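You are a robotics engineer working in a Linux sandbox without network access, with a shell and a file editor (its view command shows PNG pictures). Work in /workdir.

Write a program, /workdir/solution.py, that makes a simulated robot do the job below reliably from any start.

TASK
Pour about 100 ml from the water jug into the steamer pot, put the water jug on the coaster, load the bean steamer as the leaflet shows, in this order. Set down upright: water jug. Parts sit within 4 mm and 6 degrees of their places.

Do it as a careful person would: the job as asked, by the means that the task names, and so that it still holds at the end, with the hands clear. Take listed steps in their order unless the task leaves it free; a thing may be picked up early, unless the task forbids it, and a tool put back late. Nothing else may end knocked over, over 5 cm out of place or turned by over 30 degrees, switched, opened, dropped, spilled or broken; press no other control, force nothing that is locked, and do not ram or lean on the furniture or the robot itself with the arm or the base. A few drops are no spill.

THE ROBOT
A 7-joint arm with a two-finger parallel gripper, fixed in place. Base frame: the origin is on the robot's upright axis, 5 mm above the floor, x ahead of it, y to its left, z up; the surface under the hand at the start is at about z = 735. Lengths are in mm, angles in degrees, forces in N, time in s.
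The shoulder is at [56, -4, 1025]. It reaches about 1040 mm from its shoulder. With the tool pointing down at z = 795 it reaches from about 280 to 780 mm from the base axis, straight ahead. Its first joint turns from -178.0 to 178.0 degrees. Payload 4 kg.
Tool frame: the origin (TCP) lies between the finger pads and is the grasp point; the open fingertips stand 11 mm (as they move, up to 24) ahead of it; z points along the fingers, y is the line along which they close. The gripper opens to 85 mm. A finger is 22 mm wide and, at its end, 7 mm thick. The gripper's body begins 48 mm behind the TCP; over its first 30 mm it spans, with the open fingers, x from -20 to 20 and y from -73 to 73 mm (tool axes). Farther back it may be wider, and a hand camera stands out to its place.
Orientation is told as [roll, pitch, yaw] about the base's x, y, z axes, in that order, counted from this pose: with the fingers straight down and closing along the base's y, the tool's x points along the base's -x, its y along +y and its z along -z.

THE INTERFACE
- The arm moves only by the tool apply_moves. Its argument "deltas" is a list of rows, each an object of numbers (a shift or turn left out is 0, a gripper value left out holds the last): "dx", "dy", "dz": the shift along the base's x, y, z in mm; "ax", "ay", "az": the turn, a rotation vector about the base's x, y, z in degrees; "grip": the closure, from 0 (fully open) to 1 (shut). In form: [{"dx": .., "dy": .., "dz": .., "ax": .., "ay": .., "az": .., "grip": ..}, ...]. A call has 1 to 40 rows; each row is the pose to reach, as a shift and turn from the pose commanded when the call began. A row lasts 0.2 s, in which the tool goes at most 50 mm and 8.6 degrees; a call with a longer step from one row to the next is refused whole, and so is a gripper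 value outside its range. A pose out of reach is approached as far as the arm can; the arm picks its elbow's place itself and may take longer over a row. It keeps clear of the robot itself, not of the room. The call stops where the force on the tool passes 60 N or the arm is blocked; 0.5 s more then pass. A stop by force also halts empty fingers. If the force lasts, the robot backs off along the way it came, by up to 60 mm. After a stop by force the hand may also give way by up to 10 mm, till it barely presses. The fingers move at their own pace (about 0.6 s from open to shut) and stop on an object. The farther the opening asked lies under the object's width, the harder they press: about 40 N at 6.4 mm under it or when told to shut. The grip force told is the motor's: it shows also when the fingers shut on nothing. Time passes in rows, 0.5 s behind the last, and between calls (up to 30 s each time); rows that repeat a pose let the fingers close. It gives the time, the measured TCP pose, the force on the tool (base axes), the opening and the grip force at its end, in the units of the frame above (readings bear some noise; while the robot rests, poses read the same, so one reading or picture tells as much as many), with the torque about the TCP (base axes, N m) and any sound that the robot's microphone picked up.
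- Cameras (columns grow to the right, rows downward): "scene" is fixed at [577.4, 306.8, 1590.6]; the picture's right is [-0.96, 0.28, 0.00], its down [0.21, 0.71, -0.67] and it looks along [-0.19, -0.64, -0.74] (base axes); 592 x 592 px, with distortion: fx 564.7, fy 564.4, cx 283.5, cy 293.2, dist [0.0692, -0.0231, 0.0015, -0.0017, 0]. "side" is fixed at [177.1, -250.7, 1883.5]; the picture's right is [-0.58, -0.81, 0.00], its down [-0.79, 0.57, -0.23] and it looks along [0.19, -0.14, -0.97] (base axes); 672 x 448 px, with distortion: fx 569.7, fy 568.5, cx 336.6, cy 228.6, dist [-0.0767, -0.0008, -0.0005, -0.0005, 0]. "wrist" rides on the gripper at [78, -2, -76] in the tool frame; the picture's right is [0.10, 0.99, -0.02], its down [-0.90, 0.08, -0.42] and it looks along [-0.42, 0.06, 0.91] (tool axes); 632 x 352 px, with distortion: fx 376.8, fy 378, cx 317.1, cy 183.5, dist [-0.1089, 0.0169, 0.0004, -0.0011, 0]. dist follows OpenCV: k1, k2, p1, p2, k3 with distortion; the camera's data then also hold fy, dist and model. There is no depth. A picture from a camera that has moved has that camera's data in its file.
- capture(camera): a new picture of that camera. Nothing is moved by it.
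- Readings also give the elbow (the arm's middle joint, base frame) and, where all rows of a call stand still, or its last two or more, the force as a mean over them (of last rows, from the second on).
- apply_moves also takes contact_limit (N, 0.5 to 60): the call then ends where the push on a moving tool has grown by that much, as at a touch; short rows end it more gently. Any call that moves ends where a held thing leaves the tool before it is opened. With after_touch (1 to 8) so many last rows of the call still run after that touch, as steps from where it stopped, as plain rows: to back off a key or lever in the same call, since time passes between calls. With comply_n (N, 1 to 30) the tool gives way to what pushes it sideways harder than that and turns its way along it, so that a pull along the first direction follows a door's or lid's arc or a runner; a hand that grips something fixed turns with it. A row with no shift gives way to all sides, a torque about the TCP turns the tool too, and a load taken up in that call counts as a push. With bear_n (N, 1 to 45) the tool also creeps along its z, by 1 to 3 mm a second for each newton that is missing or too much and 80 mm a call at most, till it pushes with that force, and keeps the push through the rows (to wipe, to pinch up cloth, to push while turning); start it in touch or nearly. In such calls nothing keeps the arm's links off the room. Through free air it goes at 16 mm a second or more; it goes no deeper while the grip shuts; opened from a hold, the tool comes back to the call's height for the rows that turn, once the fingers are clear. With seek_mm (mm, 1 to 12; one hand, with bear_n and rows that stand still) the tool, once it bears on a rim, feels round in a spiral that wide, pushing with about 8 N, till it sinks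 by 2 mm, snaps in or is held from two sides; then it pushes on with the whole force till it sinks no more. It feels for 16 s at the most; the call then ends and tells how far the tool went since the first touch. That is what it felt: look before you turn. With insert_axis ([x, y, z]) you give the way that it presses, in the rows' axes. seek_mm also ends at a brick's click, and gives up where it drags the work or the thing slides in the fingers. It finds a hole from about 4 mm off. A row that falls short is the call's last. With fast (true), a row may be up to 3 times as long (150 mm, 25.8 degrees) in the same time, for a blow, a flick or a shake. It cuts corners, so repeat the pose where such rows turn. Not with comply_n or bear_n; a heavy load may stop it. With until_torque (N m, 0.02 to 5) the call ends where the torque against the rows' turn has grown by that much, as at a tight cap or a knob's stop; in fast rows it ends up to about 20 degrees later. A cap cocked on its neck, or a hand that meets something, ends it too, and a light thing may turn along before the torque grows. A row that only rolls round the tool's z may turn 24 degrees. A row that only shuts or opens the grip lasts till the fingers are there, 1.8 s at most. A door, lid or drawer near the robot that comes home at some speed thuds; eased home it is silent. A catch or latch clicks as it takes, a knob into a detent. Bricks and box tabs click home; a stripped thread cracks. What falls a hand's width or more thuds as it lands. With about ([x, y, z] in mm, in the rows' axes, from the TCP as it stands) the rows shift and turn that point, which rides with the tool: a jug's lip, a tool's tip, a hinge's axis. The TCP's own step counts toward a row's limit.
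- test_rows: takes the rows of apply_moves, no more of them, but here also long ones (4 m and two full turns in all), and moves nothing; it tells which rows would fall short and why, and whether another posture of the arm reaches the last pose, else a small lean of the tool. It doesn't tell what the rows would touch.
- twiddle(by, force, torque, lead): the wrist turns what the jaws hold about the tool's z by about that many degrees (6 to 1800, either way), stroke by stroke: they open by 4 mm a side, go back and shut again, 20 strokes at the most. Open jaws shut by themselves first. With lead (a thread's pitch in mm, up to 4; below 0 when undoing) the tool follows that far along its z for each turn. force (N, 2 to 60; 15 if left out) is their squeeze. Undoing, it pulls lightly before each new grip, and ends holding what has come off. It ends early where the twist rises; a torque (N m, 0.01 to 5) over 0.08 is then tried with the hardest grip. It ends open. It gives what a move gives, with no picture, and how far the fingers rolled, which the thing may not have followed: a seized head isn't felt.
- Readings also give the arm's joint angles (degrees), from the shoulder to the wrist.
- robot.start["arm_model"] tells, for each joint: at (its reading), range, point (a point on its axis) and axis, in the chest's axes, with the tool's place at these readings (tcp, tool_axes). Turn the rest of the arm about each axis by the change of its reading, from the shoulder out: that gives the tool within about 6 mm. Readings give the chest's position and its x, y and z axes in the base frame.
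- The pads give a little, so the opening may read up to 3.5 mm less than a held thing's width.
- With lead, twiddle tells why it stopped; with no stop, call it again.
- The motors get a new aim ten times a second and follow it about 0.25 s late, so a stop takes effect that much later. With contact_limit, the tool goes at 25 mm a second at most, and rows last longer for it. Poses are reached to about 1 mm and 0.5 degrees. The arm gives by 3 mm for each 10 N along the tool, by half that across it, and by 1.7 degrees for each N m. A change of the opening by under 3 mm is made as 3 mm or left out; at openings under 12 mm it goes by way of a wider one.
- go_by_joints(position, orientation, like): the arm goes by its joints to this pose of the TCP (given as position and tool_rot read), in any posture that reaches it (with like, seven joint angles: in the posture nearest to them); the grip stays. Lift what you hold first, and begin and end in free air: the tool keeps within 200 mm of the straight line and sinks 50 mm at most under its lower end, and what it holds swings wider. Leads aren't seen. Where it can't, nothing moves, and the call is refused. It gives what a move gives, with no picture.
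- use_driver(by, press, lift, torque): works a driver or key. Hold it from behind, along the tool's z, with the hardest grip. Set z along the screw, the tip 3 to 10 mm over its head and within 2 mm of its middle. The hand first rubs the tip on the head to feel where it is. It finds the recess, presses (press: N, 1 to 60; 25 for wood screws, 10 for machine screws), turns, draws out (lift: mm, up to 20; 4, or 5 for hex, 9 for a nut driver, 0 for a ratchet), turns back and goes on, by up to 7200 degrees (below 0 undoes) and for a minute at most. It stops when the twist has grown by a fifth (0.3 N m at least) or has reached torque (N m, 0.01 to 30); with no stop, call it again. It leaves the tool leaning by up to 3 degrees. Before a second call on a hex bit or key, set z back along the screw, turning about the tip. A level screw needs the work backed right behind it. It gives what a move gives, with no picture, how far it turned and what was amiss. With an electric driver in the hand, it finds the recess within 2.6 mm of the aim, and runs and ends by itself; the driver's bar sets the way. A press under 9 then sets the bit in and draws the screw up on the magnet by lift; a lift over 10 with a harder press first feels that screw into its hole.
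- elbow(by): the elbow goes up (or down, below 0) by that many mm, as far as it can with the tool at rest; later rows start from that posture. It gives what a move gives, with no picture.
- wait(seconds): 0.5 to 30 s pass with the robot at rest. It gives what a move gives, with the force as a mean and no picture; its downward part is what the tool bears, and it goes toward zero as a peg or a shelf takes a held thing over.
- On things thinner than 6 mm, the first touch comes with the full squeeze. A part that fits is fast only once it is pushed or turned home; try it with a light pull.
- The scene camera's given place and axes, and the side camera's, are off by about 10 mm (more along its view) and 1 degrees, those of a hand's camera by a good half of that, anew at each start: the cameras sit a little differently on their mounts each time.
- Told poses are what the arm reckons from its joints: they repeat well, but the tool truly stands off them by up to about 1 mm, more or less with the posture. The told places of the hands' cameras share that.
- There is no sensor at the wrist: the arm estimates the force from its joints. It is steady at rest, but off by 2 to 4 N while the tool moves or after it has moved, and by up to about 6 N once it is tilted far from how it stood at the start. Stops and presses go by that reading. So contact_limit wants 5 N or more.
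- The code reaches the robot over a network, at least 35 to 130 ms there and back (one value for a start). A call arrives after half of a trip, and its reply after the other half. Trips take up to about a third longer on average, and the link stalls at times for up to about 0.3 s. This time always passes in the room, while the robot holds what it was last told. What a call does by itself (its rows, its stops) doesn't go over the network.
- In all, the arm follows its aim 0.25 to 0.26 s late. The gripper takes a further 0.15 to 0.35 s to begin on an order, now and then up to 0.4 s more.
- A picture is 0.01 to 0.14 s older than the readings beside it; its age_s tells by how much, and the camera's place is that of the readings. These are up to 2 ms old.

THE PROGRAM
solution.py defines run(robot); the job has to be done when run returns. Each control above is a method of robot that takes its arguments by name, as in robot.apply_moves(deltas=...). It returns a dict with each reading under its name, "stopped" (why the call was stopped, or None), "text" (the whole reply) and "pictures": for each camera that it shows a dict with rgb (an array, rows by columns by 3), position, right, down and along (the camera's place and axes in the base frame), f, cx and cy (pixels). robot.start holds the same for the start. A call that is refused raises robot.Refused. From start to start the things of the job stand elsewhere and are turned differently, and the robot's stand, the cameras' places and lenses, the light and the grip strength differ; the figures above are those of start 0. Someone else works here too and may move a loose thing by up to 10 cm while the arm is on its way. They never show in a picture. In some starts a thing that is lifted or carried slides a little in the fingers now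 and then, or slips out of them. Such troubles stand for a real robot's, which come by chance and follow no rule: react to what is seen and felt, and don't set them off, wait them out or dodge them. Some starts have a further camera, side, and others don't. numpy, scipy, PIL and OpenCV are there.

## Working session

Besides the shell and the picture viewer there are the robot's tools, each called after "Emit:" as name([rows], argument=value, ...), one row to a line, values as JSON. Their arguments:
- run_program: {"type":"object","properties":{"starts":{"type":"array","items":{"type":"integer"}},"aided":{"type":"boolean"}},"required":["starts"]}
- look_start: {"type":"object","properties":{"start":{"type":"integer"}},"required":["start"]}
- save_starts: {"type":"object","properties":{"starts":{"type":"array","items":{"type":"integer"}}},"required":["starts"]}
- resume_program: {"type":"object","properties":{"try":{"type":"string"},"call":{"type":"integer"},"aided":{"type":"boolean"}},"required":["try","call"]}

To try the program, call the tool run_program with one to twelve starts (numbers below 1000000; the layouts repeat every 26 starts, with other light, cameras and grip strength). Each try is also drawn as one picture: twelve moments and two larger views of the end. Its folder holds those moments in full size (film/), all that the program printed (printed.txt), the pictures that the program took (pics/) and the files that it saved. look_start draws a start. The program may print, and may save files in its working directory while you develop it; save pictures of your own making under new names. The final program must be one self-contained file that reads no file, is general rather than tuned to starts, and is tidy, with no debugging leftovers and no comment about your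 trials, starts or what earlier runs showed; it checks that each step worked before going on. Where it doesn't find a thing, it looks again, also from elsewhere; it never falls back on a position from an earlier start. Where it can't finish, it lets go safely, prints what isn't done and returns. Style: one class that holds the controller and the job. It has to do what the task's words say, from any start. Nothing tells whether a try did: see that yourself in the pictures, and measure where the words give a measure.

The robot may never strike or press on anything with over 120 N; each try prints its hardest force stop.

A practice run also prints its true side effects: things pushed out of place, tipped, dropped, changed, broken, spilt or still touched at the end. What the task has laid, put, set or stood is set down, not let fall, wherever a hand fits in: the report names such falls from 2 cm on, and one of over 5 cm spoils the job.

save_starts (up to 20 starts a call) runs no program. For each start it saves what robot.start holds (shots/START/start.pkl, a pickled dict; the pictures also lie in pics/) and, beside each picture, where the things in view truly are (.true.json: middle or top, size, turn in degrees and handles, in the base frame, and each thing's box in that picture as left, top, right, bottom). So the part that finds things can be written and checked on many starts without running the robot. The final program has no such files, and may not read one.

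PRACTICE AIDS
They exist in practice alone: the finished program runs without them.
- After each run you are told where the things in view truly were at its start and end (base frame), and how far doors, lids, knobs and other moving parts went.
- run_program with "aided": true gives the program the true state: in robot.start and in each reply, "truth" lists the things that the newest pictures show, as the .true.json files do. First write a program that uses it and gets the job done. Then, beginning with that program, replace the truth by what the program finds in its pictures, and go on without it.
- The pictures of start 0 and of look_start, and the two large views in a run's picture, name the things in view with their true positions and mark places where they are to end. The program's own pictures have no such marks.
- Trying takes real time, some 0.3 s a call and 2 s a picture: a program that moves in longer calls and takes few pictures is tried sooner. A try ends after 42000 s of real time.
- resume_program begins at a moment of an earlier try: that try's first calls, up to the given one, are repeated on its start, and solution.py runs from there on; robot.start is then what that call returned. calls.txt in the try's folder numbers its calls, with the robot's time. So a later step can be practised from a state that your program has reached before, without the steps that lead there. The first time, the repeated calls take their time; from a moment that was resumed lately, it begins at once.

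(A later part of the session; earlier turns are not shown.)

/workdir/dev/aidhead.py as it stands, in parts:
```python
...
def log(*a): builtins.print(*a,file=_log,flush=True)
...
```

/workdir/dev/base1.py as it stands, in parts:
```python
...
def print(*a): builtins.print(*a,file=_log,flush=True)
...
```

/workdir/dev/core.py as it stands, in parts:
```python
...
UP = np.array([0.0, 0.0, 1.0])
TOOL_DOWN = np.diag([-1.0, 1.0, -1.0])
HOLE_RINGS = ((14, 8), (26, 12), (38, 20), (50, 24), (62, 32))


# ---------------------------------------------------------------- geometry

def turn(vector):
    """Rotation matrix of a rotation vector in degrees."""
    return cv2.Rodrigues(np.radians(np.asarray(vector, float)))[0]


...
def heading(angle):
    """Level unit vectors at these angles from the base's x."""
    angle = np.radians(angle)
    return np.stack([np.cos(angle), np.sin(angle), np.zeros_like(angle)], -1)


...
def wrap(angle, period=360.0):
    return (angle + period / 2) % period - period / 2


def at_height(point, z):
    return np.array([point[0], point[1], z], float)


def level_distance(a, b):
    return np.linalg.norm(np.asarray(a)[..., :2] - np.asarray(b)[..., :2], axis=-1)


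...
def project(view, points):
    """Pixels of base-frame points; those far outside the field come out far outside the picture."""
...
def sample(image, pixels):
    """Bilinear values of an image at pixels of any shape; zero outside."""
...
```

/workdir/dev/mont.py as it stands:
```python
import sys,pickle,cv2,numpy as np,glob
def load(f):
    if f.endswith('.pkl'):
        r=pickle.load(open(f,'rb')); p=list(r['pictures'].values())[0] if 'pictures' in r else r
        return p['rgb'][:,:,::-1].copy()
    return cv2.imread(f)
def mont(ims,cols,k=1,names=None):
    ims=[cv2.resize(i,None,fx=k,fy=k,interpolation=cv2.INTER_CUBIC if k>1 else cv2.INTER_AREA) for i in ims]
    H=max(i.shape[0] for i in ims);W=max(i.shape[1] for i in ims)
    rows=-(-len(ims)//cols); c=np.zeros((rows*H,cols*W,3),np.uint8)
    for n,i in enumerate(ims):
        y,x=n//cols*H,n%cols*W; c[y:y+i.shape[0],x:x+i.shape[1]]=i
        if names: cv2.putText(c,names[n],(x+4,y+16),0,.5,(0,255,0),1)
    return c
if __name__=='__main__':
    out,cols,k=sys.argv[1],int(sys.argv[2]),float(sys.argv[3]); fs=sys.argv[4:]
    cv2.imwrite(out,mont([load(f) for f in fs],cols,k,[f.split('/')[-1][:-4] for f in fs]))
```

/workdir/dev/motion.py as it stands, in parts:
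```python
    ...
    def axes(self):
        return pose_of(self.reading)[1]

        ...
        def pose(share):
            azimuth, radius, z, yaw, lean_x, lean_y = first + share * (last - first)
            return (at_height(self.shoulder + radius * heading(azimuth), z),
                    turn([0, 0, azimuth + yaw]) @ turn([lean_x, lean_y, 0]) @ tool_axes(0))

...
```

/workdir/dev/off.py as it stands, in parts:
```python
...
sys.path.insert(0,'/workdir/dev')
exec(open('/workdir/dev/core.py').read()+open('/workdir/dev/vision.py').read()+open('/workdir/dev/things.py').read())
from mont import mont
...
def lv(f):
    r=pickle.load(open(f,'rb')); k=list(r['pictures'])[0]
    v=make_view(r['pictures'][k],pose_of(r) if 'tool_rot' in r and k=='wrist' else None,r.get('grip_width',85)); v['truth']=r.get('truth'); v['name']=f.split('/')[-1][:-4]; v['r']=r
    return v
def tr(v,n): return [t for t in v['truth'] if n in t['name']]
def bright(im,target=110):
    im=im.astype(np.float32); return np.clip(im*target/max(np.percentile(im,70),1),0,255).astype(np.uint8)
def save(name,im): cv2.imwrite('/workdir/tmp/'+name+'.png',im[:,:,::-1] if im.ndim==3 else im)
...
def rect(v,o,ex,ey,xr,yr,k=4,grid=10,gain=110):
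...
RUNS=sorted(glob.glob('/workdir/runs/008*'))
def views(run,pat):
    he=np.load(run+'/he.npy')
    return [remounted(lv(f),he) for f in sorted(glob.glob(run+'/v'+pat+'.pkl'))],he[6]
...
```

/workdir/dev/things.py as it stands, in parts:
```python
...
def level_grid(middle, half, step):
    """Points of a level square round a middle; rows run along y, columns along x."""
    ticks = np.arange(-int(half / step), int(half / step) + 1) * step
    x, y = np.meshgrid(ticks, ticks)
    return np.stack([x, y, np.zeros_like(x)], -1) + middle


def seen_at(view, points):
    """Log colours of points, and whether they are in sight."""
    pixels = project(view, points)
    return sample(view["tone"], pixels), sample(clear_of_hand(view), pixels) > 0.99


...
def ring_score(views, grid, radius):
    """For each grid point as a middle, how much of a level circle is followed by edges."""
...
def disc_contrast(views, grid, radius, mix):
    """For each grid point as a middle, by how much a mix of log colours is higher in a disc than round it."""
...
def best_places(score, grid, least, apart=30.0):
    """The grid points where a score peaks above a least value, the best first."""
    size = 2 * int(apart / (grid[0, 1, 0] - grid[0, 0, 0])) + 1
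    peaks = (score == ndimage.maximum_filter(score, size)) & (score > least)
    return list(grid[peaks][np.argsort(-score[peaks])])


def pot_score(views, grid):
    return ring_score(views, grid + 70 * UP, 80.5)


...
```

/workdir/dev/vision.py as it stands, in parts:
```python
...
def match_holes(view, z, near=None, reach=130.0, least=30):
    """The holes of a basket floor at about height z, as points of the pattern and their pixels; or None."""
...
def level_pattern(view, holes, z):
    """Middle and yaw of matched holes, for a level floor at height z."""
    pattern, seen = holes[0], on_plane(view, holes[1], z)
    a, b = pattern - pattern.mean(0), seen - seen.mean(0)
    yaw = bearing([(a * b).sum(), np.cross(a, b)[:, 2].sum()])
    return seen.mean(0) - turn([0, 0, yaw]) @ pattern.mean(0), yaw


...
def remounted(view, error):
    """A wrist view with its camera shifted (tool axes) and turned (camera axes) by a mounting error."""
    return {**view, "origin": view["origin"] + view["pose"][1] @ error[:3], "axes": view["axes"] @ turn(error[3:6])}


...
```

View /workdir/tmp/a.png

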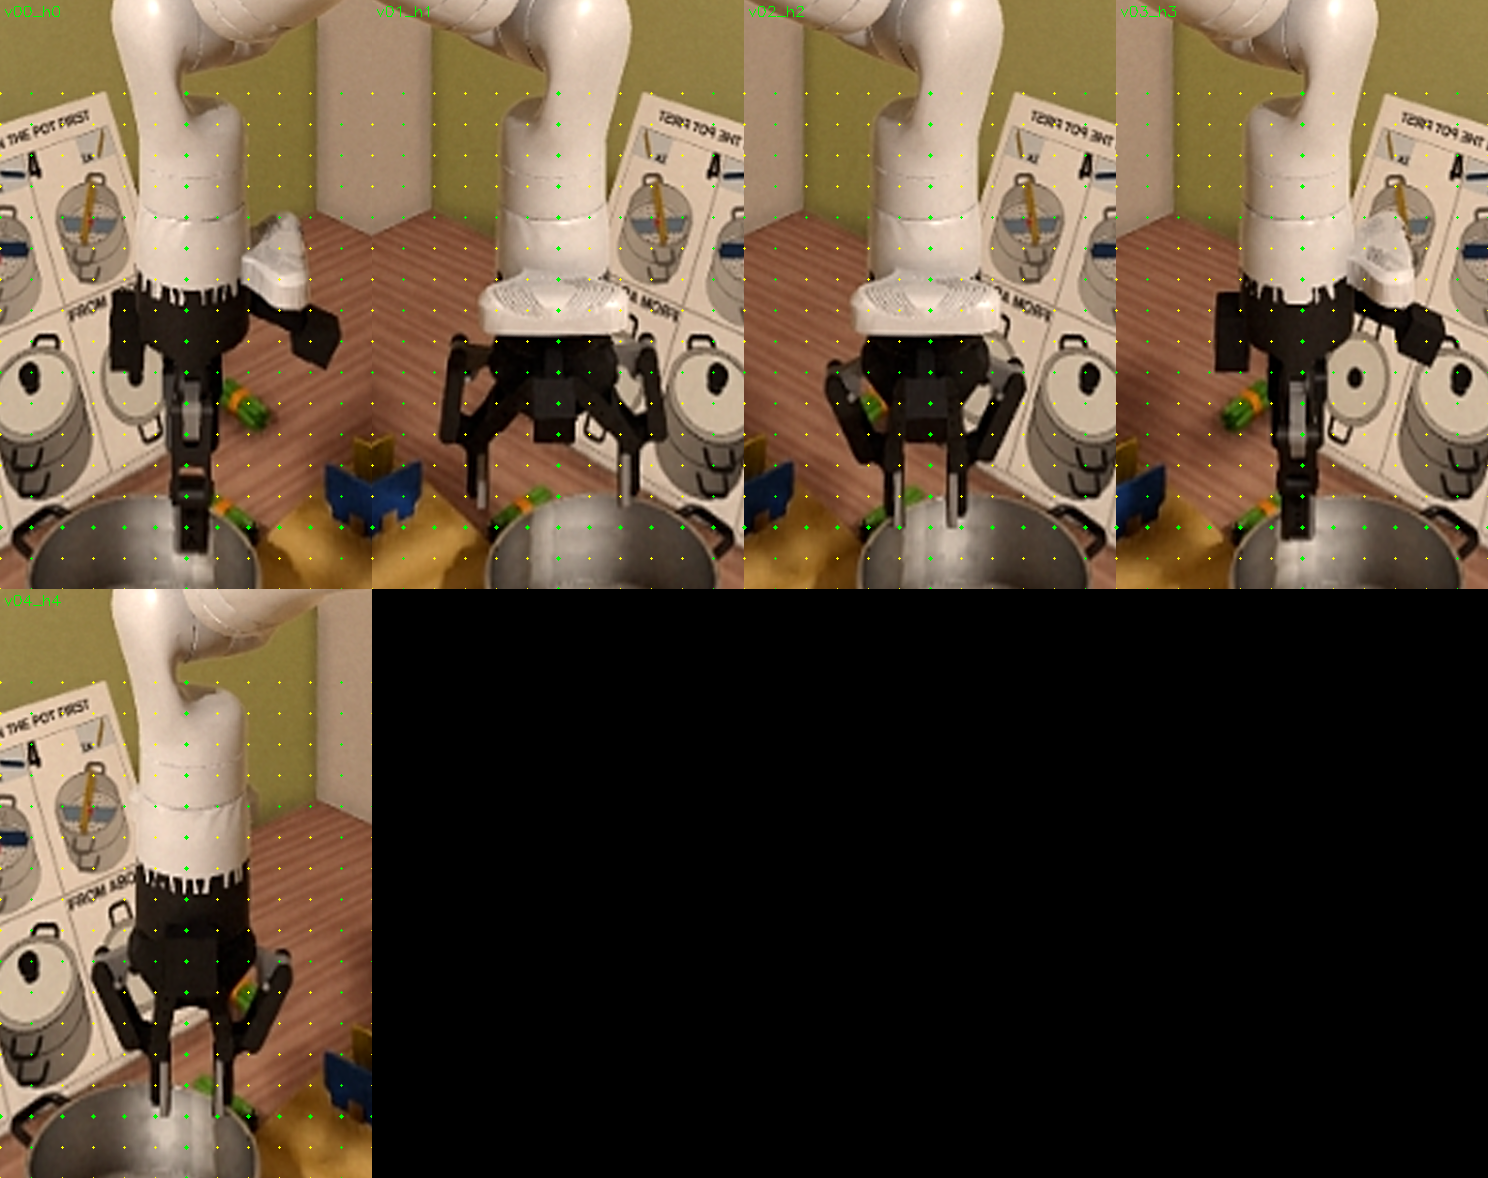

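```bash
cd /workdir && cat > tmp/d.py <<'E'
import sys;sys.path.insert(0,'dev')
from off import *
rows=[[],[],[]]
for run in [RUNS[i] for i in (2,3,4,6,11)]:
    V,z=views(run,'*jug*');t=tr(V[0],'jug')[0];c=at_height(t['centre'],z+55)
    for v,r in zip(V,rows): r.append(rect(v,c,v['axes'][:,0],-v['axes'][:,1],(-66,66),(-66,66),2.3,0,130))
save('a',mont(sum(rows,[]),5))
E
python3 tmp/d.py
```

```text
(no output)
```

View /workdir/tmp/a.png

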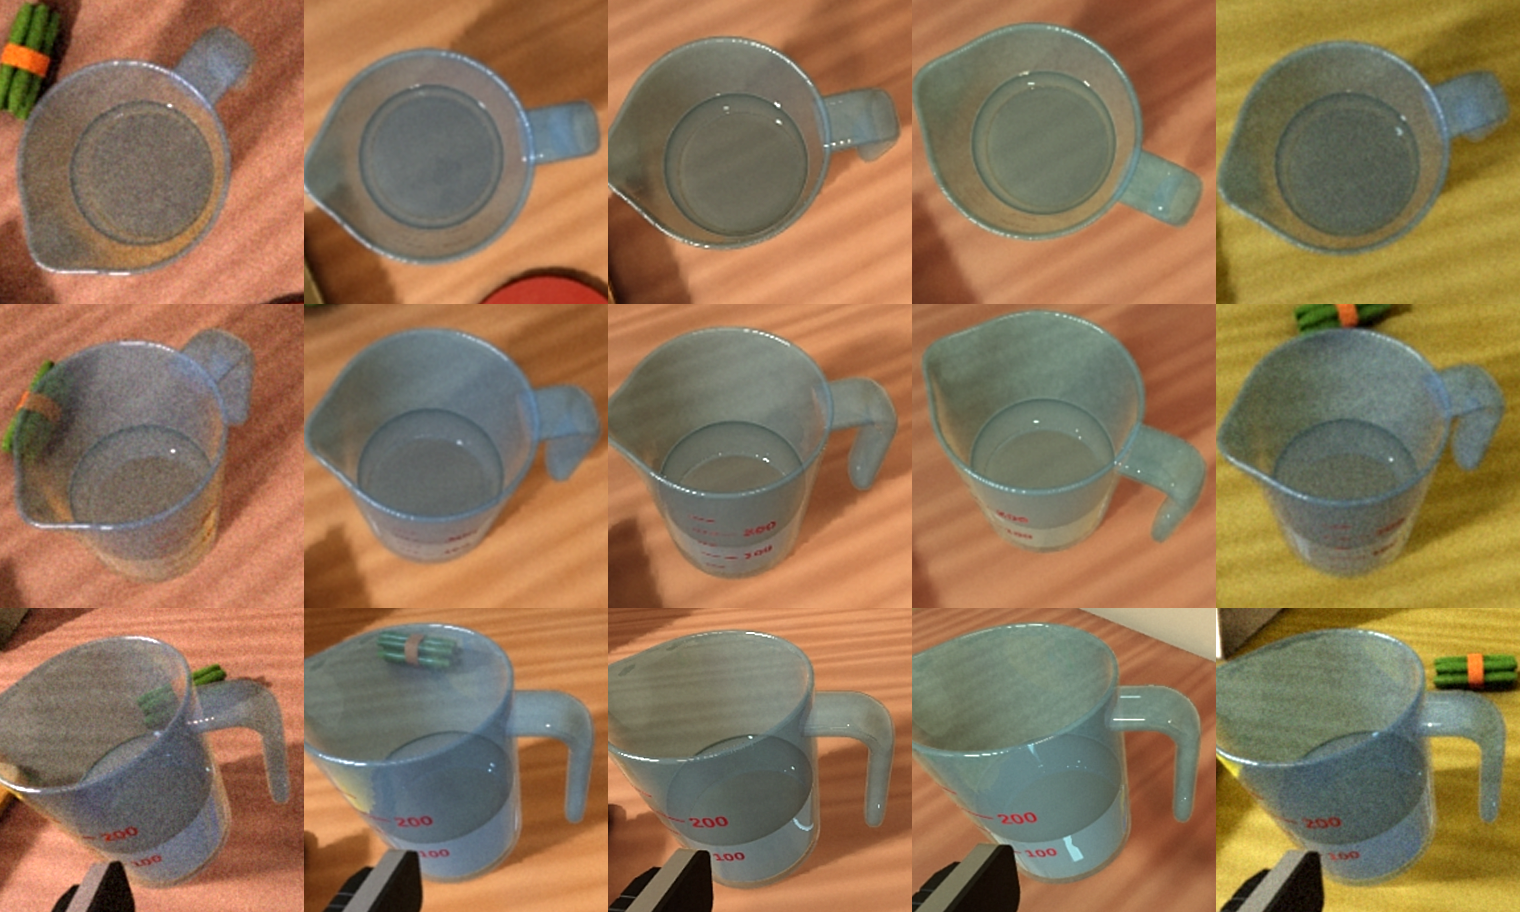

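```bash
cd /workdir && cat > tmp/d.py <<'E'
import sys;sys.path.insert(0,'dev')
from off import *
A=0;B=0;C=0
an=np.arange(20,150,.25);hs=np.arange(100,-2,-1/6)
for run in RUNS:
    V,z=views(run,'*jug*');t=tr(V[0],'jug')[0];h=t['yaw'];c=at_height(t['centre'],z)-12*heading(h)
    C=C+rect(V[0],c+94*UP,heading(h),heading(h+90),(-60,80),(-51,51),4,0,130)/12
    if len(V)<3 or run[-2:] in('15','26'): continue
    P=c+(33+hs[:,None,None]*6.5/95)*heading(h-an[::-1])+hs[:,None,None]*UP
    A=A+bright(sample(V[2]['rgb'],project(V[2],P)),130)/10
    B=B+rect(V[2],c-10*heading(h+90),heading(h),UP,(20,90),(-2,100),6,0,130)/10
A=A.astype(np.uint8);red=np.log(A[:,:,0]+1.)-np.log(A[:,:,1]+1.);red=red-ndimage.median_filter(red,(31,1))
p=np.sort(red,1)[:,-60:].mean(1);print([(round(hs[i],1),round(p[i],2)) for i in np.nonzero((p==ndimage.maximum_filter(p,41))&(p>.02))[0]])
B=B.astype(np.uint8);C=C.astype(np.uint8)
for k in range(0,100,10): A[(100-k)*6-1,::8]=255;B[(100-k)*6-1,::60]=255;B[(100-k)*6,::60]=255
C[4::40,::40]=255;C[5::40,::40]=255
save('a',mont([A,B,C],3))
E
python3 tmp/d.py
```

```text
[(np.float64(100.0), np.float64(0.06)), (np.float64(59.8), np.float64(0.08)), (np.float64(32.8), np.float64(0.05)), (np.float64(-1.8), np.float64(0.05))]
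```

View /workdir/tmp/a.png

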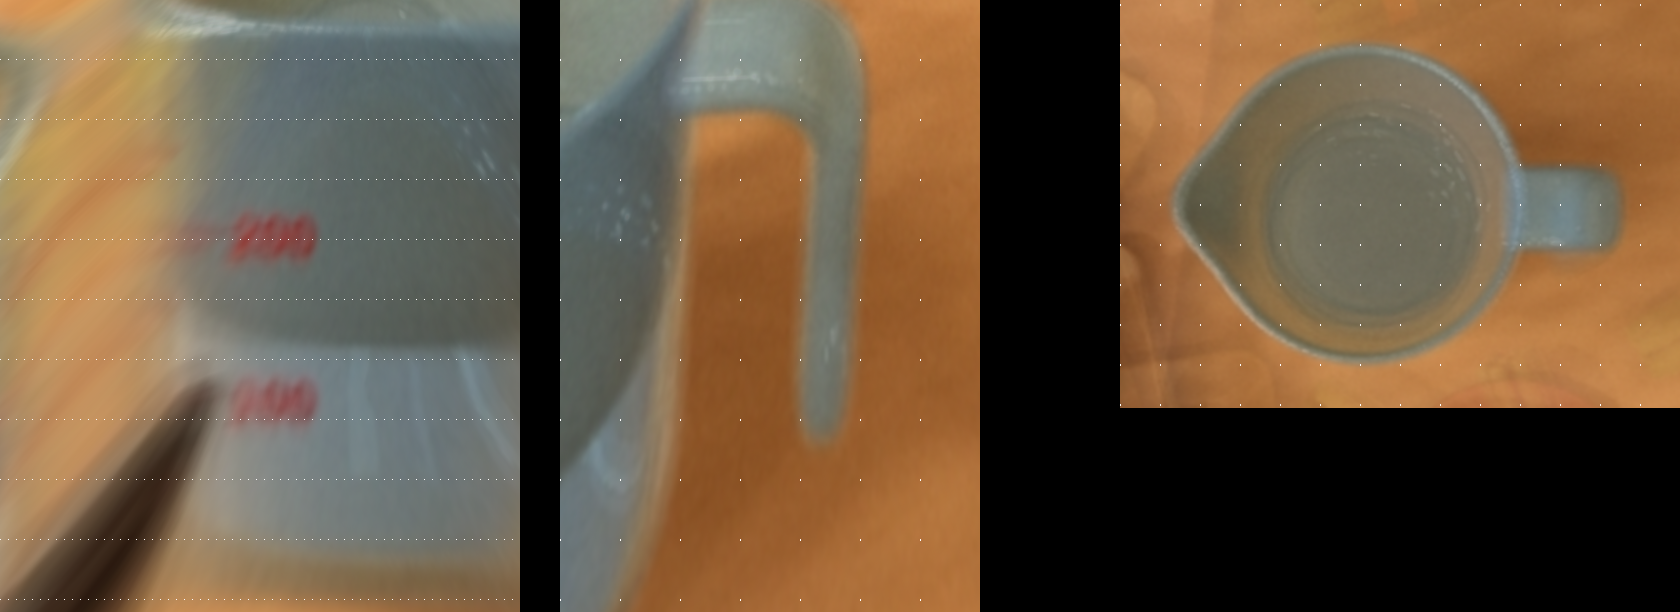

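```bash
cd /workdir && cat > tmp/d.py <<'E'
import sys;sys.path.insert(0,'dev')
from off import *
ims=[];ns=[]
for run in RUNS:
    V,z=views(run,'1[3467]*');c=[(level_distance(v['origin'],t['centre']),i,j) for i,v in enumerate(V) for j,t in enumerate(tr(v,'bundle'))]
    d,i,j=min(c);v=V[i];t=tr(v,'bundle')[j]
    ims.append(rect(v,np.array(t['centre'])+4*UP,heading(t['yaw']),heading(t['yaw']+90),(-45,45),(-30,30),4,10,120));ns.append(f"{run[-2:]} {d:.0f} t{t['tilt']}")
save('a',mont(ims,4,1,ns))
E
python3 tmp/d.py
```

```text
(no output)
```

View /workdir/tmp/a.png

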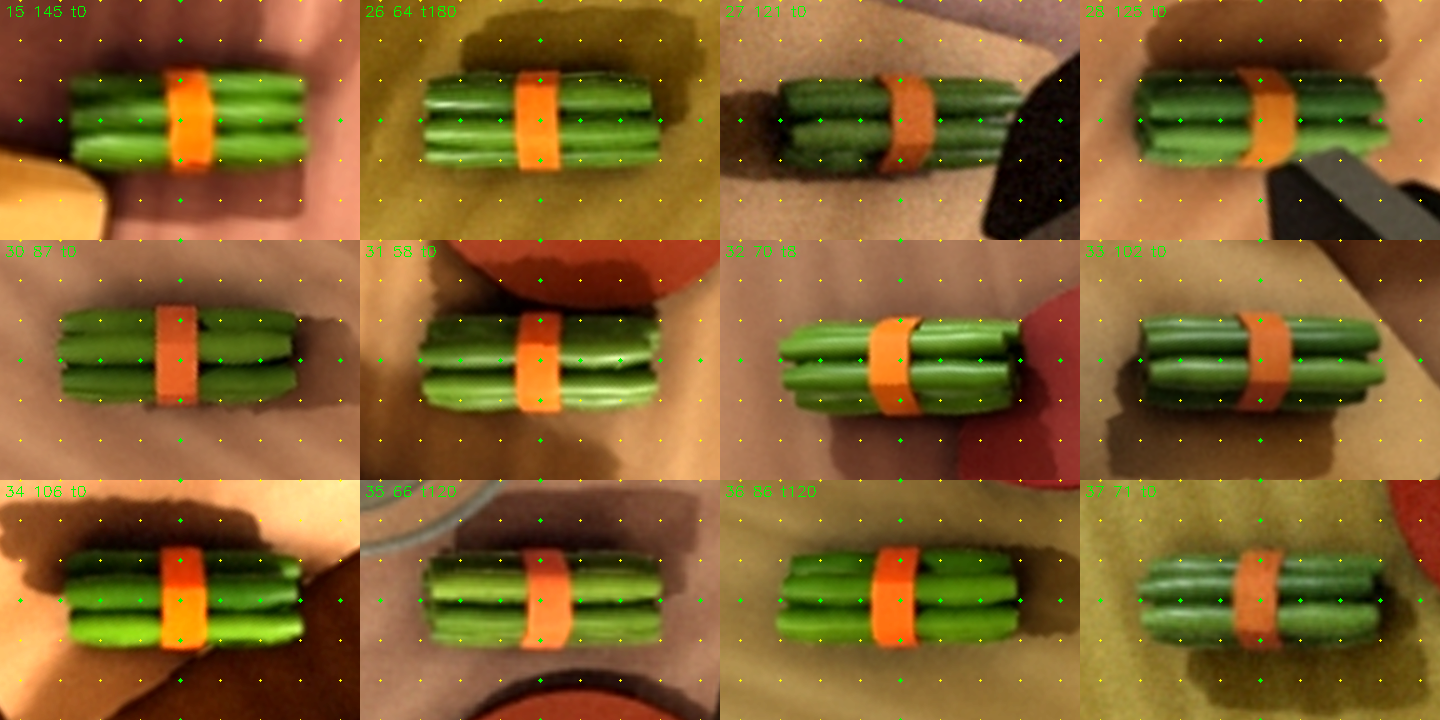

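```bash
cd /workdir && python3 - <<'E'
s=open('dev/things.py').read()
s=s[:s.index('def pot_score')]
s+='''def soften(step):
    return step / (np.abs(step) + 0.3)


def edges(points, outward, mix=(0, 0, 0)):
    """Part of a model: at each point, a mix of log colours falls outward. With no mix, any change counts."""
    points, outward, mix = np.broadcast_arrays(np.array(points, float), outward, mix)
    return np.stack([points - outward, points + outward, mix], 1)


def lines(points, across, mix):
    """Part of a model: at each point, a mix of log colours is higher than on both sides."""
    half = np.array(across) / 2
    return np.vstack([edges(points + half, half, mix), edges(points - half, -half, mix)])


def mirrored(*parts):
    """A model made of a quarter and its mirror images in x and y."""
    quarter = np.vstack(parts)
    return np.vstack([quarter * [[x, y, 1], [x, y, 1], [1, 1, 1]] for x in (1, -1) for y in (1, -1)])


def agreement(views, model, middle, axes, least_shown=0.5):
    """How well, from 0 to 1, the views show a model in a pose."""
    points, mix = model[:, :2] @ axes.T + middle, model[:, 2]
    total = shown = 0.0
    for view in views:
        tone, clear = seen_at(view, points)
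        change, clear = tone[:, 0] - tone[:, 1], clear.all(1)
        step = np.where(mix.any(1), (change * mix).sum(1), np.linalg.norm(change, axis=1))
        total, shown = total + soften(step[clear]).sum(), shown + clear.sum()
    return total / max(shown, least_shown * len(model))


def climb(score, start, steps):
    """The nearest peak of a score, and its height."""
    start = np.asarray(start, float)
    for share in (1.0, 0.4):
        simplex = np.vstack([start, start + share * np.diag(np.broadcast_to(steps, start.shape))])
        found = optimize.minimize(lambda x: -score(x), start, method="Nelder-Mead",
                                  options={"initial_simplex": simplex, "xatol": 0.05, "fatol": 1e-3})
        start = found.x
    return start, -found.fun


def settle(views, model, middle, yaw=0.0, free="xy"):
    """Fit an upright model from a rough pose; free names what may change of x, y, z and the angle a."""
    moves = np.eye(4)[["xyza".index(name) for name in free]]

    def score(x, shape):
        change = x @ moves
        return agreement(views, shape, middle + change[:3], turn([0, 0, yaw + change[3]]))

    wide = edges(model[:, :2].mean(1), model[:, 1] - model[:, 0], model[:, 2])
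    x, _ = climb(lambda x: score(x, wide), np.zeros(len(free)), 2.0)
    x, quality = climb(lambda x: score(x, model), x, 0.7)
    return Sighting(middle + (x @ moves)[:3], yaw + (x @ moves)[3], quality)


def best_yaw(views, model, middle, yaws):
    return max(yaws, key=lambda yaw: agreement(views, model, middle, turn([0, 0, yaw])))


# ---------------------------------------------------------------- the things

AROUND = heading(np.arange(0.0, 360.0, 4.0))
LIGHT, DARK = np.full(3, 1 / 3), np.full(3, -1 / 3)
RED, GREEN, BLUE, YELLOW = (1, -1, 0), (-1, 1, 0), (-0.8, 0, 1), (0, 1, -0.7)


def handles_model(height):
    return mirrored(lines([(x, 22.3, height) for x in range(88, 106, 2)], (0, 4.5, 0), DARK),
                    lines([(112, y, height) for y in range(2, 16, 3)], (4.5, 0, 0), DARK))


def divider_model(colour):
    """The top edge of a divider, about its middle."""
    return mirrored(edges([(x, 2, 0) for x in range(6, 76, 4)], (0, 0.9, 0), colour),
                    edges([(77, y, 0) for y in np.linspace(0, 0.9, 4)], (1.2, 0, 0), colour))


def jug_model():
    angle = np.arange(-180.0, 180.0, 4.0)
    radius = 39 + 7.3 * np.exp(-((180 - np.abs(angle)) / 21) ** 2)
    handle = np.vstack([edges([(x, side * 10.3, 85) for x in range(45, 66)], (0, side, 0), BLUE) for side in (1, -1)])
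    return np.vstack([lines(radius[:, None] * heading(angle) + 94.5 * UP, 2 * heading(angle), BLUE), handle])


POT_RIM = lines(80 * AROUND + 69.5 * UP, 2.5 * AROUND, LIGHT)
POT = np.vstack([POT_RIM, handles_model(56)])
BASKET_HANDLES = handles_model(46)
LID = np.vstack([edges(17.5 * AROUND + 55.5 * UP, AROUND), edges(72 * AROUND + 12 * UP, AROUND),
                 edges(83.3 * AROUND + 8 * UP, AROUND)])
COASTER = edges(48 * AROUND + 5 * UP, 1.2 * AROUND, RED)
JUG = jug_model()
BUNDLE = mirrored(edges([(5.2, y, np.sqrt(144 - y * y)) for y in np.arange(0.5, 9)], (-1.2, 0, 0), GREEN),
                  edges([(x, 11.9, 0) for x in range(8, 25, 2)], (0, 1.2, 0), GREEN),
                  edges([(29, y, 4) for y in (2, 6)], (2, 0, 0), GREEN))


def pot_places(views, grid):
    return best_places(ring_score(views, grid + 70 * UP, 80.5), grid, 0.5)


def lid_places(views, grid):
    knob = np.clip(disc_contrast(views, grid + 54 * UP, 17, DARK), -0.2, 0.6)
    rings = ring_score(views, grid + 8 * UP, 83.3) + ring_score(views, grid + 12 * UP, 72)
    return best_places(rings + knob, grid, 1.0)


def coaster_places(views, grid):
    red = np.minimum(disc_contrast(views, grid + 6 * UP, 48, RED), 0.4)
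    return best_places(ring_score(views, grid + 6 * UP, 48) + red, grid, 0.6)


def jug_places(views, grid):
    blue = np.minimum(disc_contrast(views, grid + 70 * UP, 40, (-1, 0, 1)), 0.4)
    return best_places(ring_score(views, grid + 95 * UP, 39.5) + blue, grid, 0.5)


def fit_pot(views, place):
    rim = settle(views, POT_RIM, place)
    return settle(views, POT, rim.middle, best_yaw(views, POT, rim.middle, range(0, 180, 2)), "xya")


def fit_lid(views, place):
    return settle(views, LID, place)


def fit_coaster(views, place):
    return settle(views, COASTER, place)


def fit_jug(views, place):
    fits = [settle(views, JUG, place, best_yaw(views, JUG, place, range(first, first + 90, 2)), "xya")
            for first in range(0, 360, 90)]
    best = max(fits, key=lambda fit: fit.quality)
    return settle(views, JUG, best.middle, best_yaw(views, JUG, best.middle, range(360)), "xya")


def fit_basket(view, foot, reach=130.0):
    """The basket's foot and the yaw of its handles, where its foot is near a place; or None."""
    holes = match_holes(view, foot[2] + 4, foot, reach, least=20)
    if holes is None:
        return None
    middle, yaw = level_pattern(view, holes, foot[2] + 4)
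    middle = middle - 4 * UP
    return Sighting(middle, best_yaw([view], BASKET_HANDLES, middle, (yaw, yaw + 90)), len(holes[0]) / 96)


def find_divider(views, grid, colour):
    """The likeliest top edge of a divider of a colour, at the grid's height."""
    step, size = grid[0, 1, 0] - grid[0, 0, 0], len(grid)
    sights = [seen_at(view, grid) for view in views]
    maps = [np.where(clear, tone @ np.array(colour), np.nan).astype(np.float32) for tone, clear in sights]
    best = Sighting(grid[0, 0], 0.0, -1.0)
    for yaw in np.arange(0.0, 180.0, 2.5):
        warp = cv2.getRotationMatrix2D((size // 2, size // 2), yaw, 1.0)
        total = shown = 0.0
        for image in maps:
            image = cv2.warpAffine(image, warp, (size, size), borderValue=np.nan)
            for gap in (round(6 / step), round(14 / step)):
                ridge = image - np.maximum(np.roll(image, gap, 0), np.roll(image, -gap, 0))
                total, shown = total + np.nan_to_num(soften(ridge)), shown + np.isfinite(ridge)
        ridge = (total / np.maximum(shown, 1)).astype(np.float32)
        score = 2 * cv2.blur(ridge, (round(154 / step) | 1, 1)) - 1.2 * cv2.blur(ridge, (round(185 / step) | 1, 1))
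        _, quality, _, pixel = cv2.minMaxLoc(score)
        if quality > best.quality:
            x, y = cv2.invertAffineTransform(warp) @ [*pixel, 1]
            best = Sighting(grid[0, 0] + [x * step, y * step, 0], yaw, quality)
    return best


def find_bundles(views, grid):
    """The bundles whose middles lie at about the grid's height, the clearest first."""
    step = grid[0, 1, 0] - grid[0, 0, 0]
    total = shown = 0.0
    for view in views:
        tone, clear = seen_at(view, grid + 6 * UP)
        weight = clear * np.exp(-level_distance(grid, view["origin"]) / 60)
        total, shown = total + weight * (tone @ np.array(GREEN)), shown + weight
    green = np.where(shown > 0, total / np.maximum(shown, 1e-30), -0.2).astype(np.float32)
    green = cv2.GaussianBlur(green, (0, 0), 2 / step)

    def beside(yaw, along, across):
        x, y, _ = np.round((along * heading(yaw) + across * heading(yaw + 90)) / step).astype(int)
        return np.roll(green, (-y, -x), (0, 1))

    yaws, scores = np.arange(0.0, 180.0, 10.0), []
    for yaw in yaws:
        beans = np.minimum(*(np.mean([beside(yaw, end * x, y) for x in (12, 22) for y in (-6, 6)], 0)
                             for end in (1, -1)))
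        band = np.maximum(beside(yaw, 0, 5), beside(yaw, 0, -5))
        ground = np.mean([beside(yaw, x, y) for x in (-16, 16) for y in (-19, 19)], 0)
        scores.append(np.minimum(np.minimum((beans - band) / 2, beans - ground), beans + 0.12))
    score, found = np.max(scores, 0), []
    for place in best_places(score, grid, 0.1, apart=16.0):
        row, column = np.round((place - grid[0, 0])[1::-1] / step).astype(int)
        found.append(Sighting(place, yaws[np.argmax([s[row, column] for s in scores])], score[row, column]))
    return found


# ---------------------------------------------------------------- the water

def jug_radius(height):
    return 31.05 + 0.07 * height


def water_volume(level):
    """Millilitres in the upright jug at a level over its foot."""
    return np.pi * (jug_radius(level) ** 3 - jug_radius(2.5) ** 3) / (3 * 0.07) / 1000


def water_level(views, foot, lowest=8.0):
    """The height of the water's dark edge over the jug's foot, and how clear it is."""
    levels = np.arange(lowest, 80.0, 0.25)
    scores = [agreement(views, lines((jug_radius(level) - 0.5) * AROUND + level * UP, 1.5 * AROUND, DARK), foot,
                        np.eye(3)) for level in levels]
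    return levels[np.argmax(scores)], max(scores)
'''
open('dev/things.py','w').write(s)
s=open('dev/core.py').read()
s='from collections import namedtuple\n\n'+s.replace('''(62, 32))
''','''(62, 32))

Sighting = namedtuple("Sighting", "middle yaw quality")
''')
open('dev/core.py','w').write(s)
E
cat > tmp/e.py <<'E'
import sys;sys.path.insert(0,'dev')
from off import *
import time
for run in RUNS:
    o=run[-2:];t0=time.time()
    for n,pat,pl,fit in(('pot','13*',pot_places,fit_pot),('lid','12*',lid_places,fit_lid),('coaster','16*',coaster_places,fit_coaster),('jug','17*',jug_places,fit_jug)):
        V,z=views(run,pat);t=tr(V[0],n)[0];c=at_height(t['centre'],z)-12*heading(t['yaw'])*(n=='jug')
        P=pl(V,level_grid(c+[33,20,0],250,2.));F=[fit(V,p) for p in P[:2]];f=F[0]
        e=turn([0,0,-t['yaw']*(n=='jug')])@(f.middle-c)
        o+=f" | {n} {e[0]:.1f} {e[1]:.1f} "+(f"{wrap(f.yaw-t['yaw'],90 if n=='pot' else 360):.1f} " if n in('pot','jug') else '')+'q'+'/'.join(f'{g.quality:.2f}' for g in F)
    V,z=views(run,'*jug*');g=settle(V[:2],JUG,f.middle,f.yaw,'xyza')
    print(o,(g.middle-f.middle).round(1),[np.round(water_level([v],g.middle),2).tolist() for v in V],round(time.time()-t0,1))
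E
python3 tmp/e.py
cat > tmp/f.py <<'E'
import sys;sys.path.insert(0,'dev')
from off import *
import time
for run in RUNS:
    S,z=views(run,'*survey');T=list({(t['name'],tuple(t['centre'])):t for v in S for t in v['truth']}.values())
    c=lambda n:[np.array(t['centre']) for t in T if n in t['name']]
    t0=time.time();mid=(c('pot')[0]+c('jug')[0])/2
    B=find_bundles(S,level_grid(at_height(c('pot')[0],z+14),650,2.));o=run[-2:]+' '+' '.join(f"{b.quality:.2f}@{min(level_distance(b.middle,p) for p in c('bundle')):.0f}" for b in B)+f' {time.time()-t0:.1f}s |'
    V,_=views(run,'14*');t0=time.time()
    for col in(BLUE,YELLOW):
        d=find_divider(S,level_grid(at_height(mid,z+46),300,2.),col);o+=f" {d.quality:.2f}@{min(level_distance(d.middle,p) for p in c('divider')):.0f}"
        d=find_divider(V,level_grid(at_height(mid,z+48),200,1.5),col);f=settle(V,divider_model(col),d.middle,d.yaw,'xya');t=min(tr(V[0],'divider'),key=lambda t:level_distance(t['centre'],f.middle))
        o+=f" {d.quality:.2f} {f.quality:.2f} {(turn([0,0,-t['yaw']])@(f.middle-t['centre']))[:2].round(1)} {wrap(f.yaw-t['yaw'],180):.1f} |"
    print(o,round(time.time()-t0,1))
E
python3 tmp/f.py
```

```text
15 | pot 1.0 -1.5 0.2 q0.59/0.36 | lid 1.7 -0.6 q0.70 | coaster 1.2 -1.7 q0.58 | jug 2.7 -0.6 -0.5 q0.39 [ 0.4  0.2 -1.7] [[35.75, 0.2], [38.0, 0.11], [40.25, 0.06]] 0.7
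26 | pot 0.3 -0.5 0.0 q0.57/0.37 | lid 0.2 0.3 q0.75 | coaster -0.0 -1.7 q0.70 | jug 1.0 -0.2 -0.3 q0.51/0.13 [ 0.2 -0.1 -1.3] [[36.0, 0.24], [38.25, 0.11], [39.25, 0.07]] 0.8
27 | pot 0.2 0.0 0.1 q0.59/0.31 | lid 0.2 0.2 q0.72 | coaster 0.9 -1.0 q0.57 | jug 1.3 -0.1 -0.1 q0.40 [ 0.2 -0.1 -1.1] [[36.25, 0.21], [38.25, 0.1], [38.25, 0.06]] 0.6
28 | pot 0.1 0.5 -0.0 q0.56/0.46 | lid 0.2 -0.0 q0.67 | coaster -0.4 -1.0 q0.57 | jug 0.3 -0.2 0.5 q0.37/0.07 [-0.2 -0.4 -1.7] [[35.75, 0.22], [39.0, 0.08], [40.25, 0.08]] 0.8
30 | pot -1.6 1.6 0.7 q0.49 | lid -1.8 0.8 q0.71 | coaster 0.1 0.9 q0.63 | jug -0.4 -0.0 -0.3 q0.34 [ 0.7 -0.  -1.9] [[36.25, 0.24], [38.5, 0.1], [39.75, 0.12]] 0.6
31 | pot 0.6 0.8 0.1 q0.52/0.40 | lid -0.7 0.6 q0.72 | coaster 0.6 0.4 q0.51 | jug 0.4 -0.7 0.2 q0.37 [ 0.2 -0.5 -2.2] [[36.5, 0.21], [38.5, 0.1], [40.25, 0.09]] 0.7
32 | pot 0.7 -0.6 0.5 q0.58/0.27 | lid 1.2 0.1 q0.74 | coaster 0.0 -1.4 q0.52 | jug 0.8 0.5 0.3 q0.42 [ 0.3 -0.3 -0.9] [[36.0, 0.26], [38.75, 0.08], [39.5, 0.07]] 0.7
33 | pot 0.3 -0.1 -0.1 q0.56/0.30 | lid -0.7 -0.3 q0.75 | coaster -0.1 -1.1 q0.54 | jug 1.2 -0.5 -0.5 q0.47 [ 0.3 -0.2 -1.3] [[36.0, 0.22], [38.5, 0.08], [43.75, 0.06]] 0.7
34 | pot 0.1 0.9 0.2 q0.57/0.31 | lid 0.4 1.2 q0.75 | coaster 0.6 -0.4 q0.65 | jug 0.4 0.3 -0.7 q0.48/0.12 [ 0.6  0.3 -2. ] [[36.0, 0.24], [38.25, 0.08], [44.75, 0.06]] 0.9
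35 | pot -0.0 -0.3 0.5 q0.54/0.30 | lid 0.4 -0.2 q0.71 | coaster -0.3 -1.2 q0.55 | jug 1.8 -0.3 -0.7 q0.36 [ 0.3 -0.2 -0.4] [[35.5, 0.22], [38.5, 0.07], [43.0, 0.04]] 0.7
36 | pot -1.0 1.0 -0.1 q0.60/0.37 | lid -0.2 -0.0 q0.73 | coaster -0.5 -0.4 q0.69 | jug -0.0 -0.2 0.4 q0.48/0.06 [ 0.3 -0.1 -1.5] [[36.25, 0.26], [38.25, 0.12], [39.75, 0.1]] 0.9
37 | pot 0.3 0.2 0.2 q0.56/0.30 | lid 1.0 0.2 q0.71 | coaster 0.7 -1.1 q0.65 | jug 1.9 0.6 -0.9 q0.38/0.13 [ 0.5 -0.2 -1.7] [[36.0, 0.19], [38.75, 0.08], [40.25, 0.06]] 0.9
15 0.37@1 0.35@2 0.35@2 0.33@2 0.12@330 0.4s | 0.43@2 0.85 0.74 [-0.5  1.3] -0.1 | 0.37@3 0.60 0.39 [-2.8  0.1] 0.0 | 1.1
26 0.37@2 0.36@2 0.36@0 0.31@2 0.19@439 0.3s | 0.52@2 0.82 0.73 [-0.7  0.3] 0.3 | 0.54@2 0.73 0.59 [-0.4  1.6] -0.3 | 1.0
27 0.32@2 0.28@2 0.27@1 0.27@1 0.12@300 0.2s | 0.60@2 0.78 0.71 [-0.1  0.7] 0.0 | 0.49@3 0.61 0.49 [-0.3  0.4] -0.2 | 1.0
28 0.35@4 0.34@1 0.33@2 0.32@0 0.2s | 0.36@1 0.77 0.68 [-0.1  0.4] 0.4 | 0.36@3 0.64 0.41 [0.5 0.8] 0.5 | 1.1
30 0.31@3 0.28@3 0.27@2 0.27@2 0.11@579 0.2s | 0.57@2 0.82 0.76 [ 0.4 -0.3] 0.2 | 0.47@3 0.76 0.60 [ 0.7 -2.5] 0.3 | 1.1
31 0.30@2 0.30@2 0.28@4 0.26@1 0.3s | 0.46@2 0.79 0.71 [0.1 0.8] -0.0 | 0.38@4 0.73 0.51 [ 0.8 -2.2] -0.2 | 1.1
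32 0.47@1 0.43@2 0.40@1 0.39@0 0.11@390 0.10@370 0.3s | 0.57@1 0.82 0.76 [-0.4  0.8] -0.3 | 0.38@2 0.67 0.54 [-0.6  1.8] -0.4 | 1.0
33 0.38@2 0.37@1 0.35@0 0.32@1 0.12@42 0.11@336 0.11@272 0.3s | 0.54@1 0.83 0.77 [-0.3  0.5] -0.2 | 0.40@2 0.84 0.64 [ 1.  -0.7] -0.1 | 1.0
34 0.44@4 0.42@0 0.40@3 0.37@2 0.2s | 0.47@1 0.81 0.75 [0.1 0.2] -0.0 | 0.40@3 0.70 0.47 [-0.8 -2.1] 0.3 | 1.0
35 0.27@2 0.25@1 0.25@2 0.25@2 0.25@2 0.16@324 0.3s | 0.37@3 0.81 0.73 [0.2 0.9] 0.1 | 0.30@2 0.74 0.46 [-0.2 -1.3] 0.1 | 1.0
36 0.45@4 0.45@1 0.41@3 0.41@1 0.17@36 0.2s | 0.47@2 0.81 0.75 [0.8 0.2] -0.4 | 0.47@2 0.72 0.53 [ 0.2 -1.6] 0.2 | 1.1
37 0.40@5 0.37@1 0.36@4 0.36@1 0.22@34 0.10@402 0.3s | 0.49@0 0.84 0.73 [-0.1  1.1] -0.3 | 0.44@2 0.78 0.58 [-0.3 -0.7] 0.3 | 1.1
```

```bash
cd /workdir && sed -i 's/heading(angle) + 94.5 \* UP/heading(angle) + 93.5 * UP/' dev/things.py && cat > tmp/d.py <<'E'
import sys;sys.path.insert(0,'dev')
from off import *
for run in RUNS:
    V,z=views(run,'*jug*');t=tr(V[0],'jug')[0];c=at_height(t['centre'],z)-11*heading(t['yaw'])
    g=settle(V,JUG,c,t['yaw'],'xyza')
    r=climb(lambda x:agreement(V,lines(x[0]*AROUND+x[1]*UP+[x[2],x[3],0],1.2*AROUND,DARK),g.middle,turn([0,0,g.yaw])),[33,38.5,0,0],1)
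    print(run[-2:],round(g.middle[2]-t['foot_top_z'][0],1),round(z-t['foot_top_z'][0],1),r[0],round(r[1],2))
print(sorted(f.split('/')[-1] for f in glob.glob('runs/005_start29/v*')))
E
python3 tmp/d.py; python3 dev/mont.py tmp/a.png 3 0.8 runs/005_start29/v*{_lift,_over,tilt50,tilt60,tilt70,back}.pkl
```

```text
15 -1.4 -1.3 [32.48 38.71  0.26 -0.21] 0.11
26 -0.1 -0.3 [32.66 38.29  0.1   0.  ] 0.16
27 -0.9 -0.3 [32.7  38.44  0.12 -0.29] 0.14
28 0.6 0.2 [32.43 38.94  0.03 -0.44] 0.13
30 0.3 0.3 [32.52 38.54  0.29 -0.34] 0.17
31 -0.2 -0.4 [32.46 38.89  0.21 -0.4 ] 0.14
32 0.7 -0.1 [32.59 38.27  0.05 -0.04] 0.16
33 0.4 -0.6 [32.39 39.11  0.18 -0.28] 0.15
34 0.1 -1.1 [32.31 39.64  0.33 -0.47] 0.13
35 1.7 0.3 [32.43 38.59  0.17 -0.09] 0.15
36 0.3 -0.2 [32.57 38.52  0.11 -0.14] 0.19
37 0.7 0.4 [32.45 38.92  0.08 -0.33] 0.13
['v00_jug.pkl', 'v01_pre.pkl', 'v02_pre2.pkl', 'v03_in.pkl', 'v04_shut.pkl', 'v05_s.pkl', 'v06_lift.pkl', 'v07_over.pkl', 'v08_tilt30.pkl', 'v09_tilt40.pkl', 'v10_tilt45.pkl', 'v11_tilt50.pkl', 'v12_tilt55.pkl', 'v13_tilt60.pkl', 'v14_tilt65.pkl', 'v15_tilt70.pkl', 'v16_s.pkl', 'v17_back.pkl', 'v18_overc.pkl', 'v19_rel.pkl', 'v20_out.pkl', 'v21_out.pkl', 'v22_pot.pkl']
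```

View /workdir/tmp/a.png

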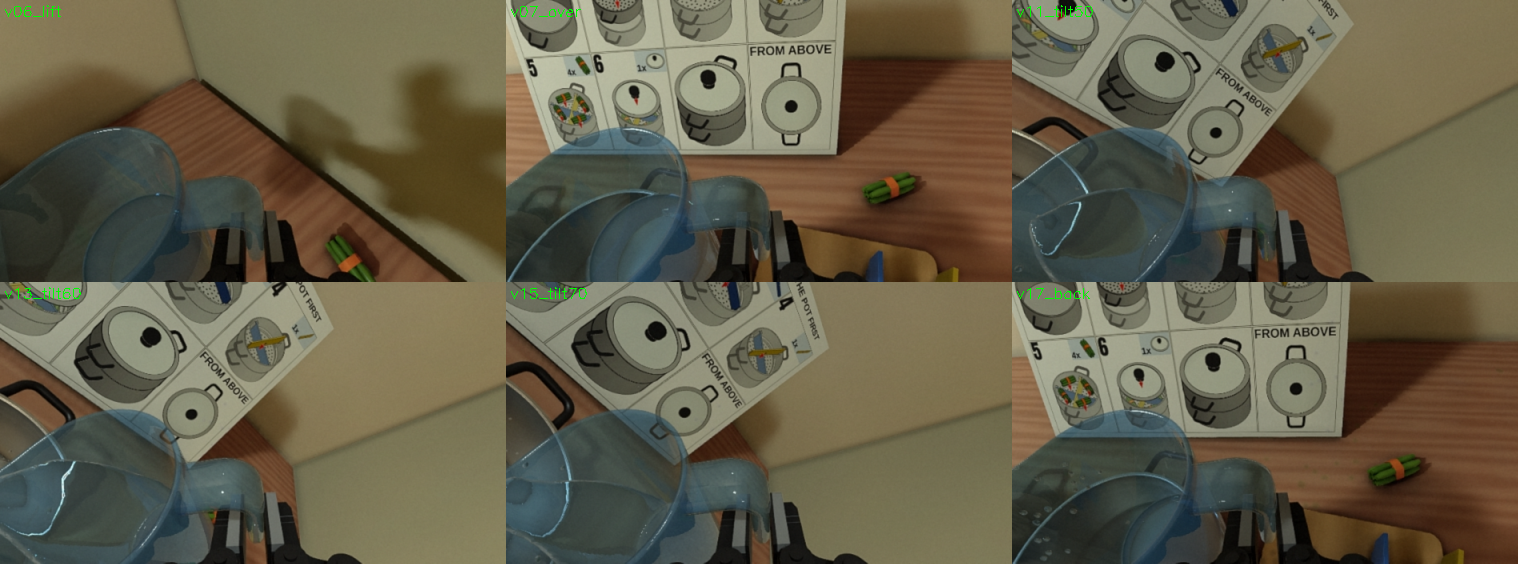

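```bash
cd /workdir && sed -i 's/(jug_radius(level) - 0.5) \* AROUND + level \* UP, 1.5/(jug_radius(level) - 1.2) * AROUND + level * UP, 1.3/' dev/things.py && cat >> dev/things.py <<'E'


def volume_kept(tilt):
    """Millilitres that stay in the jug when it is tipped over its spout by so many degrees."""
    height = np.arange(2.75, JUG_HEIGHT, 0.5)
    radius = jug_radius(height)
    edge = np.clip((LIP_RADIUS - (JUG_HEIGHT - height) / np.tan(np.radians(tilt))) / radius, -1, 1)
    return np.sum(radius ** 2 * (np.arccos(edge) - edge * np.sqrt(1 - edge ** 2))) * 0.5 / 1000
E
sed -i 's/^Sighting = /JUG_HEIGHT, LIP_RADIUS = 95.0, 37.7\n\nSighting = /' dev/core.py
cat > tmp/d.py <<'E'
import sys;sys.path.insert(0,'dev')
import off
from off import *
he=np.load('runs/004_start29/he.npy');print(he)
ims=[]
for names in (('00','01'),('20','21'),('07',),('17',),('18',)):
    V=[remounted(lv(glob.glob(f'runs/005_start29/v{n}*')[0]),he) for n in names];t=tr(V[0],'jug')[0];c=at_height(t['centre'],t['foot_top_z'][0])-11*heading(t['yaw'])
    g=settle(V,JUG,c,t['yaw'],'xyza');l,q=water_level(V,g.middle,5);print(names,g.middle-c,round(g.quality,2),l,round(q,2),water_volume(l),t['tilt'])
    for v in V:
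        im=bright(v['rgb'],130)
        for p in project(v,g.middle+l*UP+(jug_radius(l)-1.2)*AROUND[::3]): cv2.circle(im,tuple(np.round(p).astype(int).tolist()),1,(255,255,0),-1)
        ims.append(im)
save('a',mont(ims[:4]+ims[5:],3,.8))
for lr in (37.7,41,45):
    off.LIP_RADIUS=lr;print(lr,[(a,round(volume_kept(a))) for a in range(50,86,4)])
E
python3 tmp/d.py
```

```text
[  4.08  -2.92  -8.38   0.46  -0.11   1.23 591.15 135.17 748.05 -92.46  -0.     0.    -0.    -0.    -0.  ]
('00', '01') [1.03 1.03 0.35] 0.35 38.5 0.17 119.40866730747356 0
('20', '21') [1.89 1.23 0.05] 0.37 13.75 0.1 35.33574384512881 0
('07',) [-1.11  0.67  2.17] 0.29 39.0 0.13 121.19922826365297 0
('17',) [-1.43  0.15  1.92] 0.28 14.75 0.1 38.56229353510701 0
('18',) [0.73 1.12 1.16] 0.38 15.25 0.14 40.1808579385518 0
37.7 [(50, 168), (54, 144), (58, 119), (62, 94), (66, 72), (70, 51), (74, 34), (78, 18), (82, 7)]
41 [(50, 154), (54, 128), (58, 102), (62, 78), (66, 57), (70, 38), (74, 22), (78, 9), (82, 1)]
45 [(50, 136), (54, 109), (58, 84), (62, 61), (66, 41), (70, 24), (74, 11), (78, 2), (82, 0)]
```

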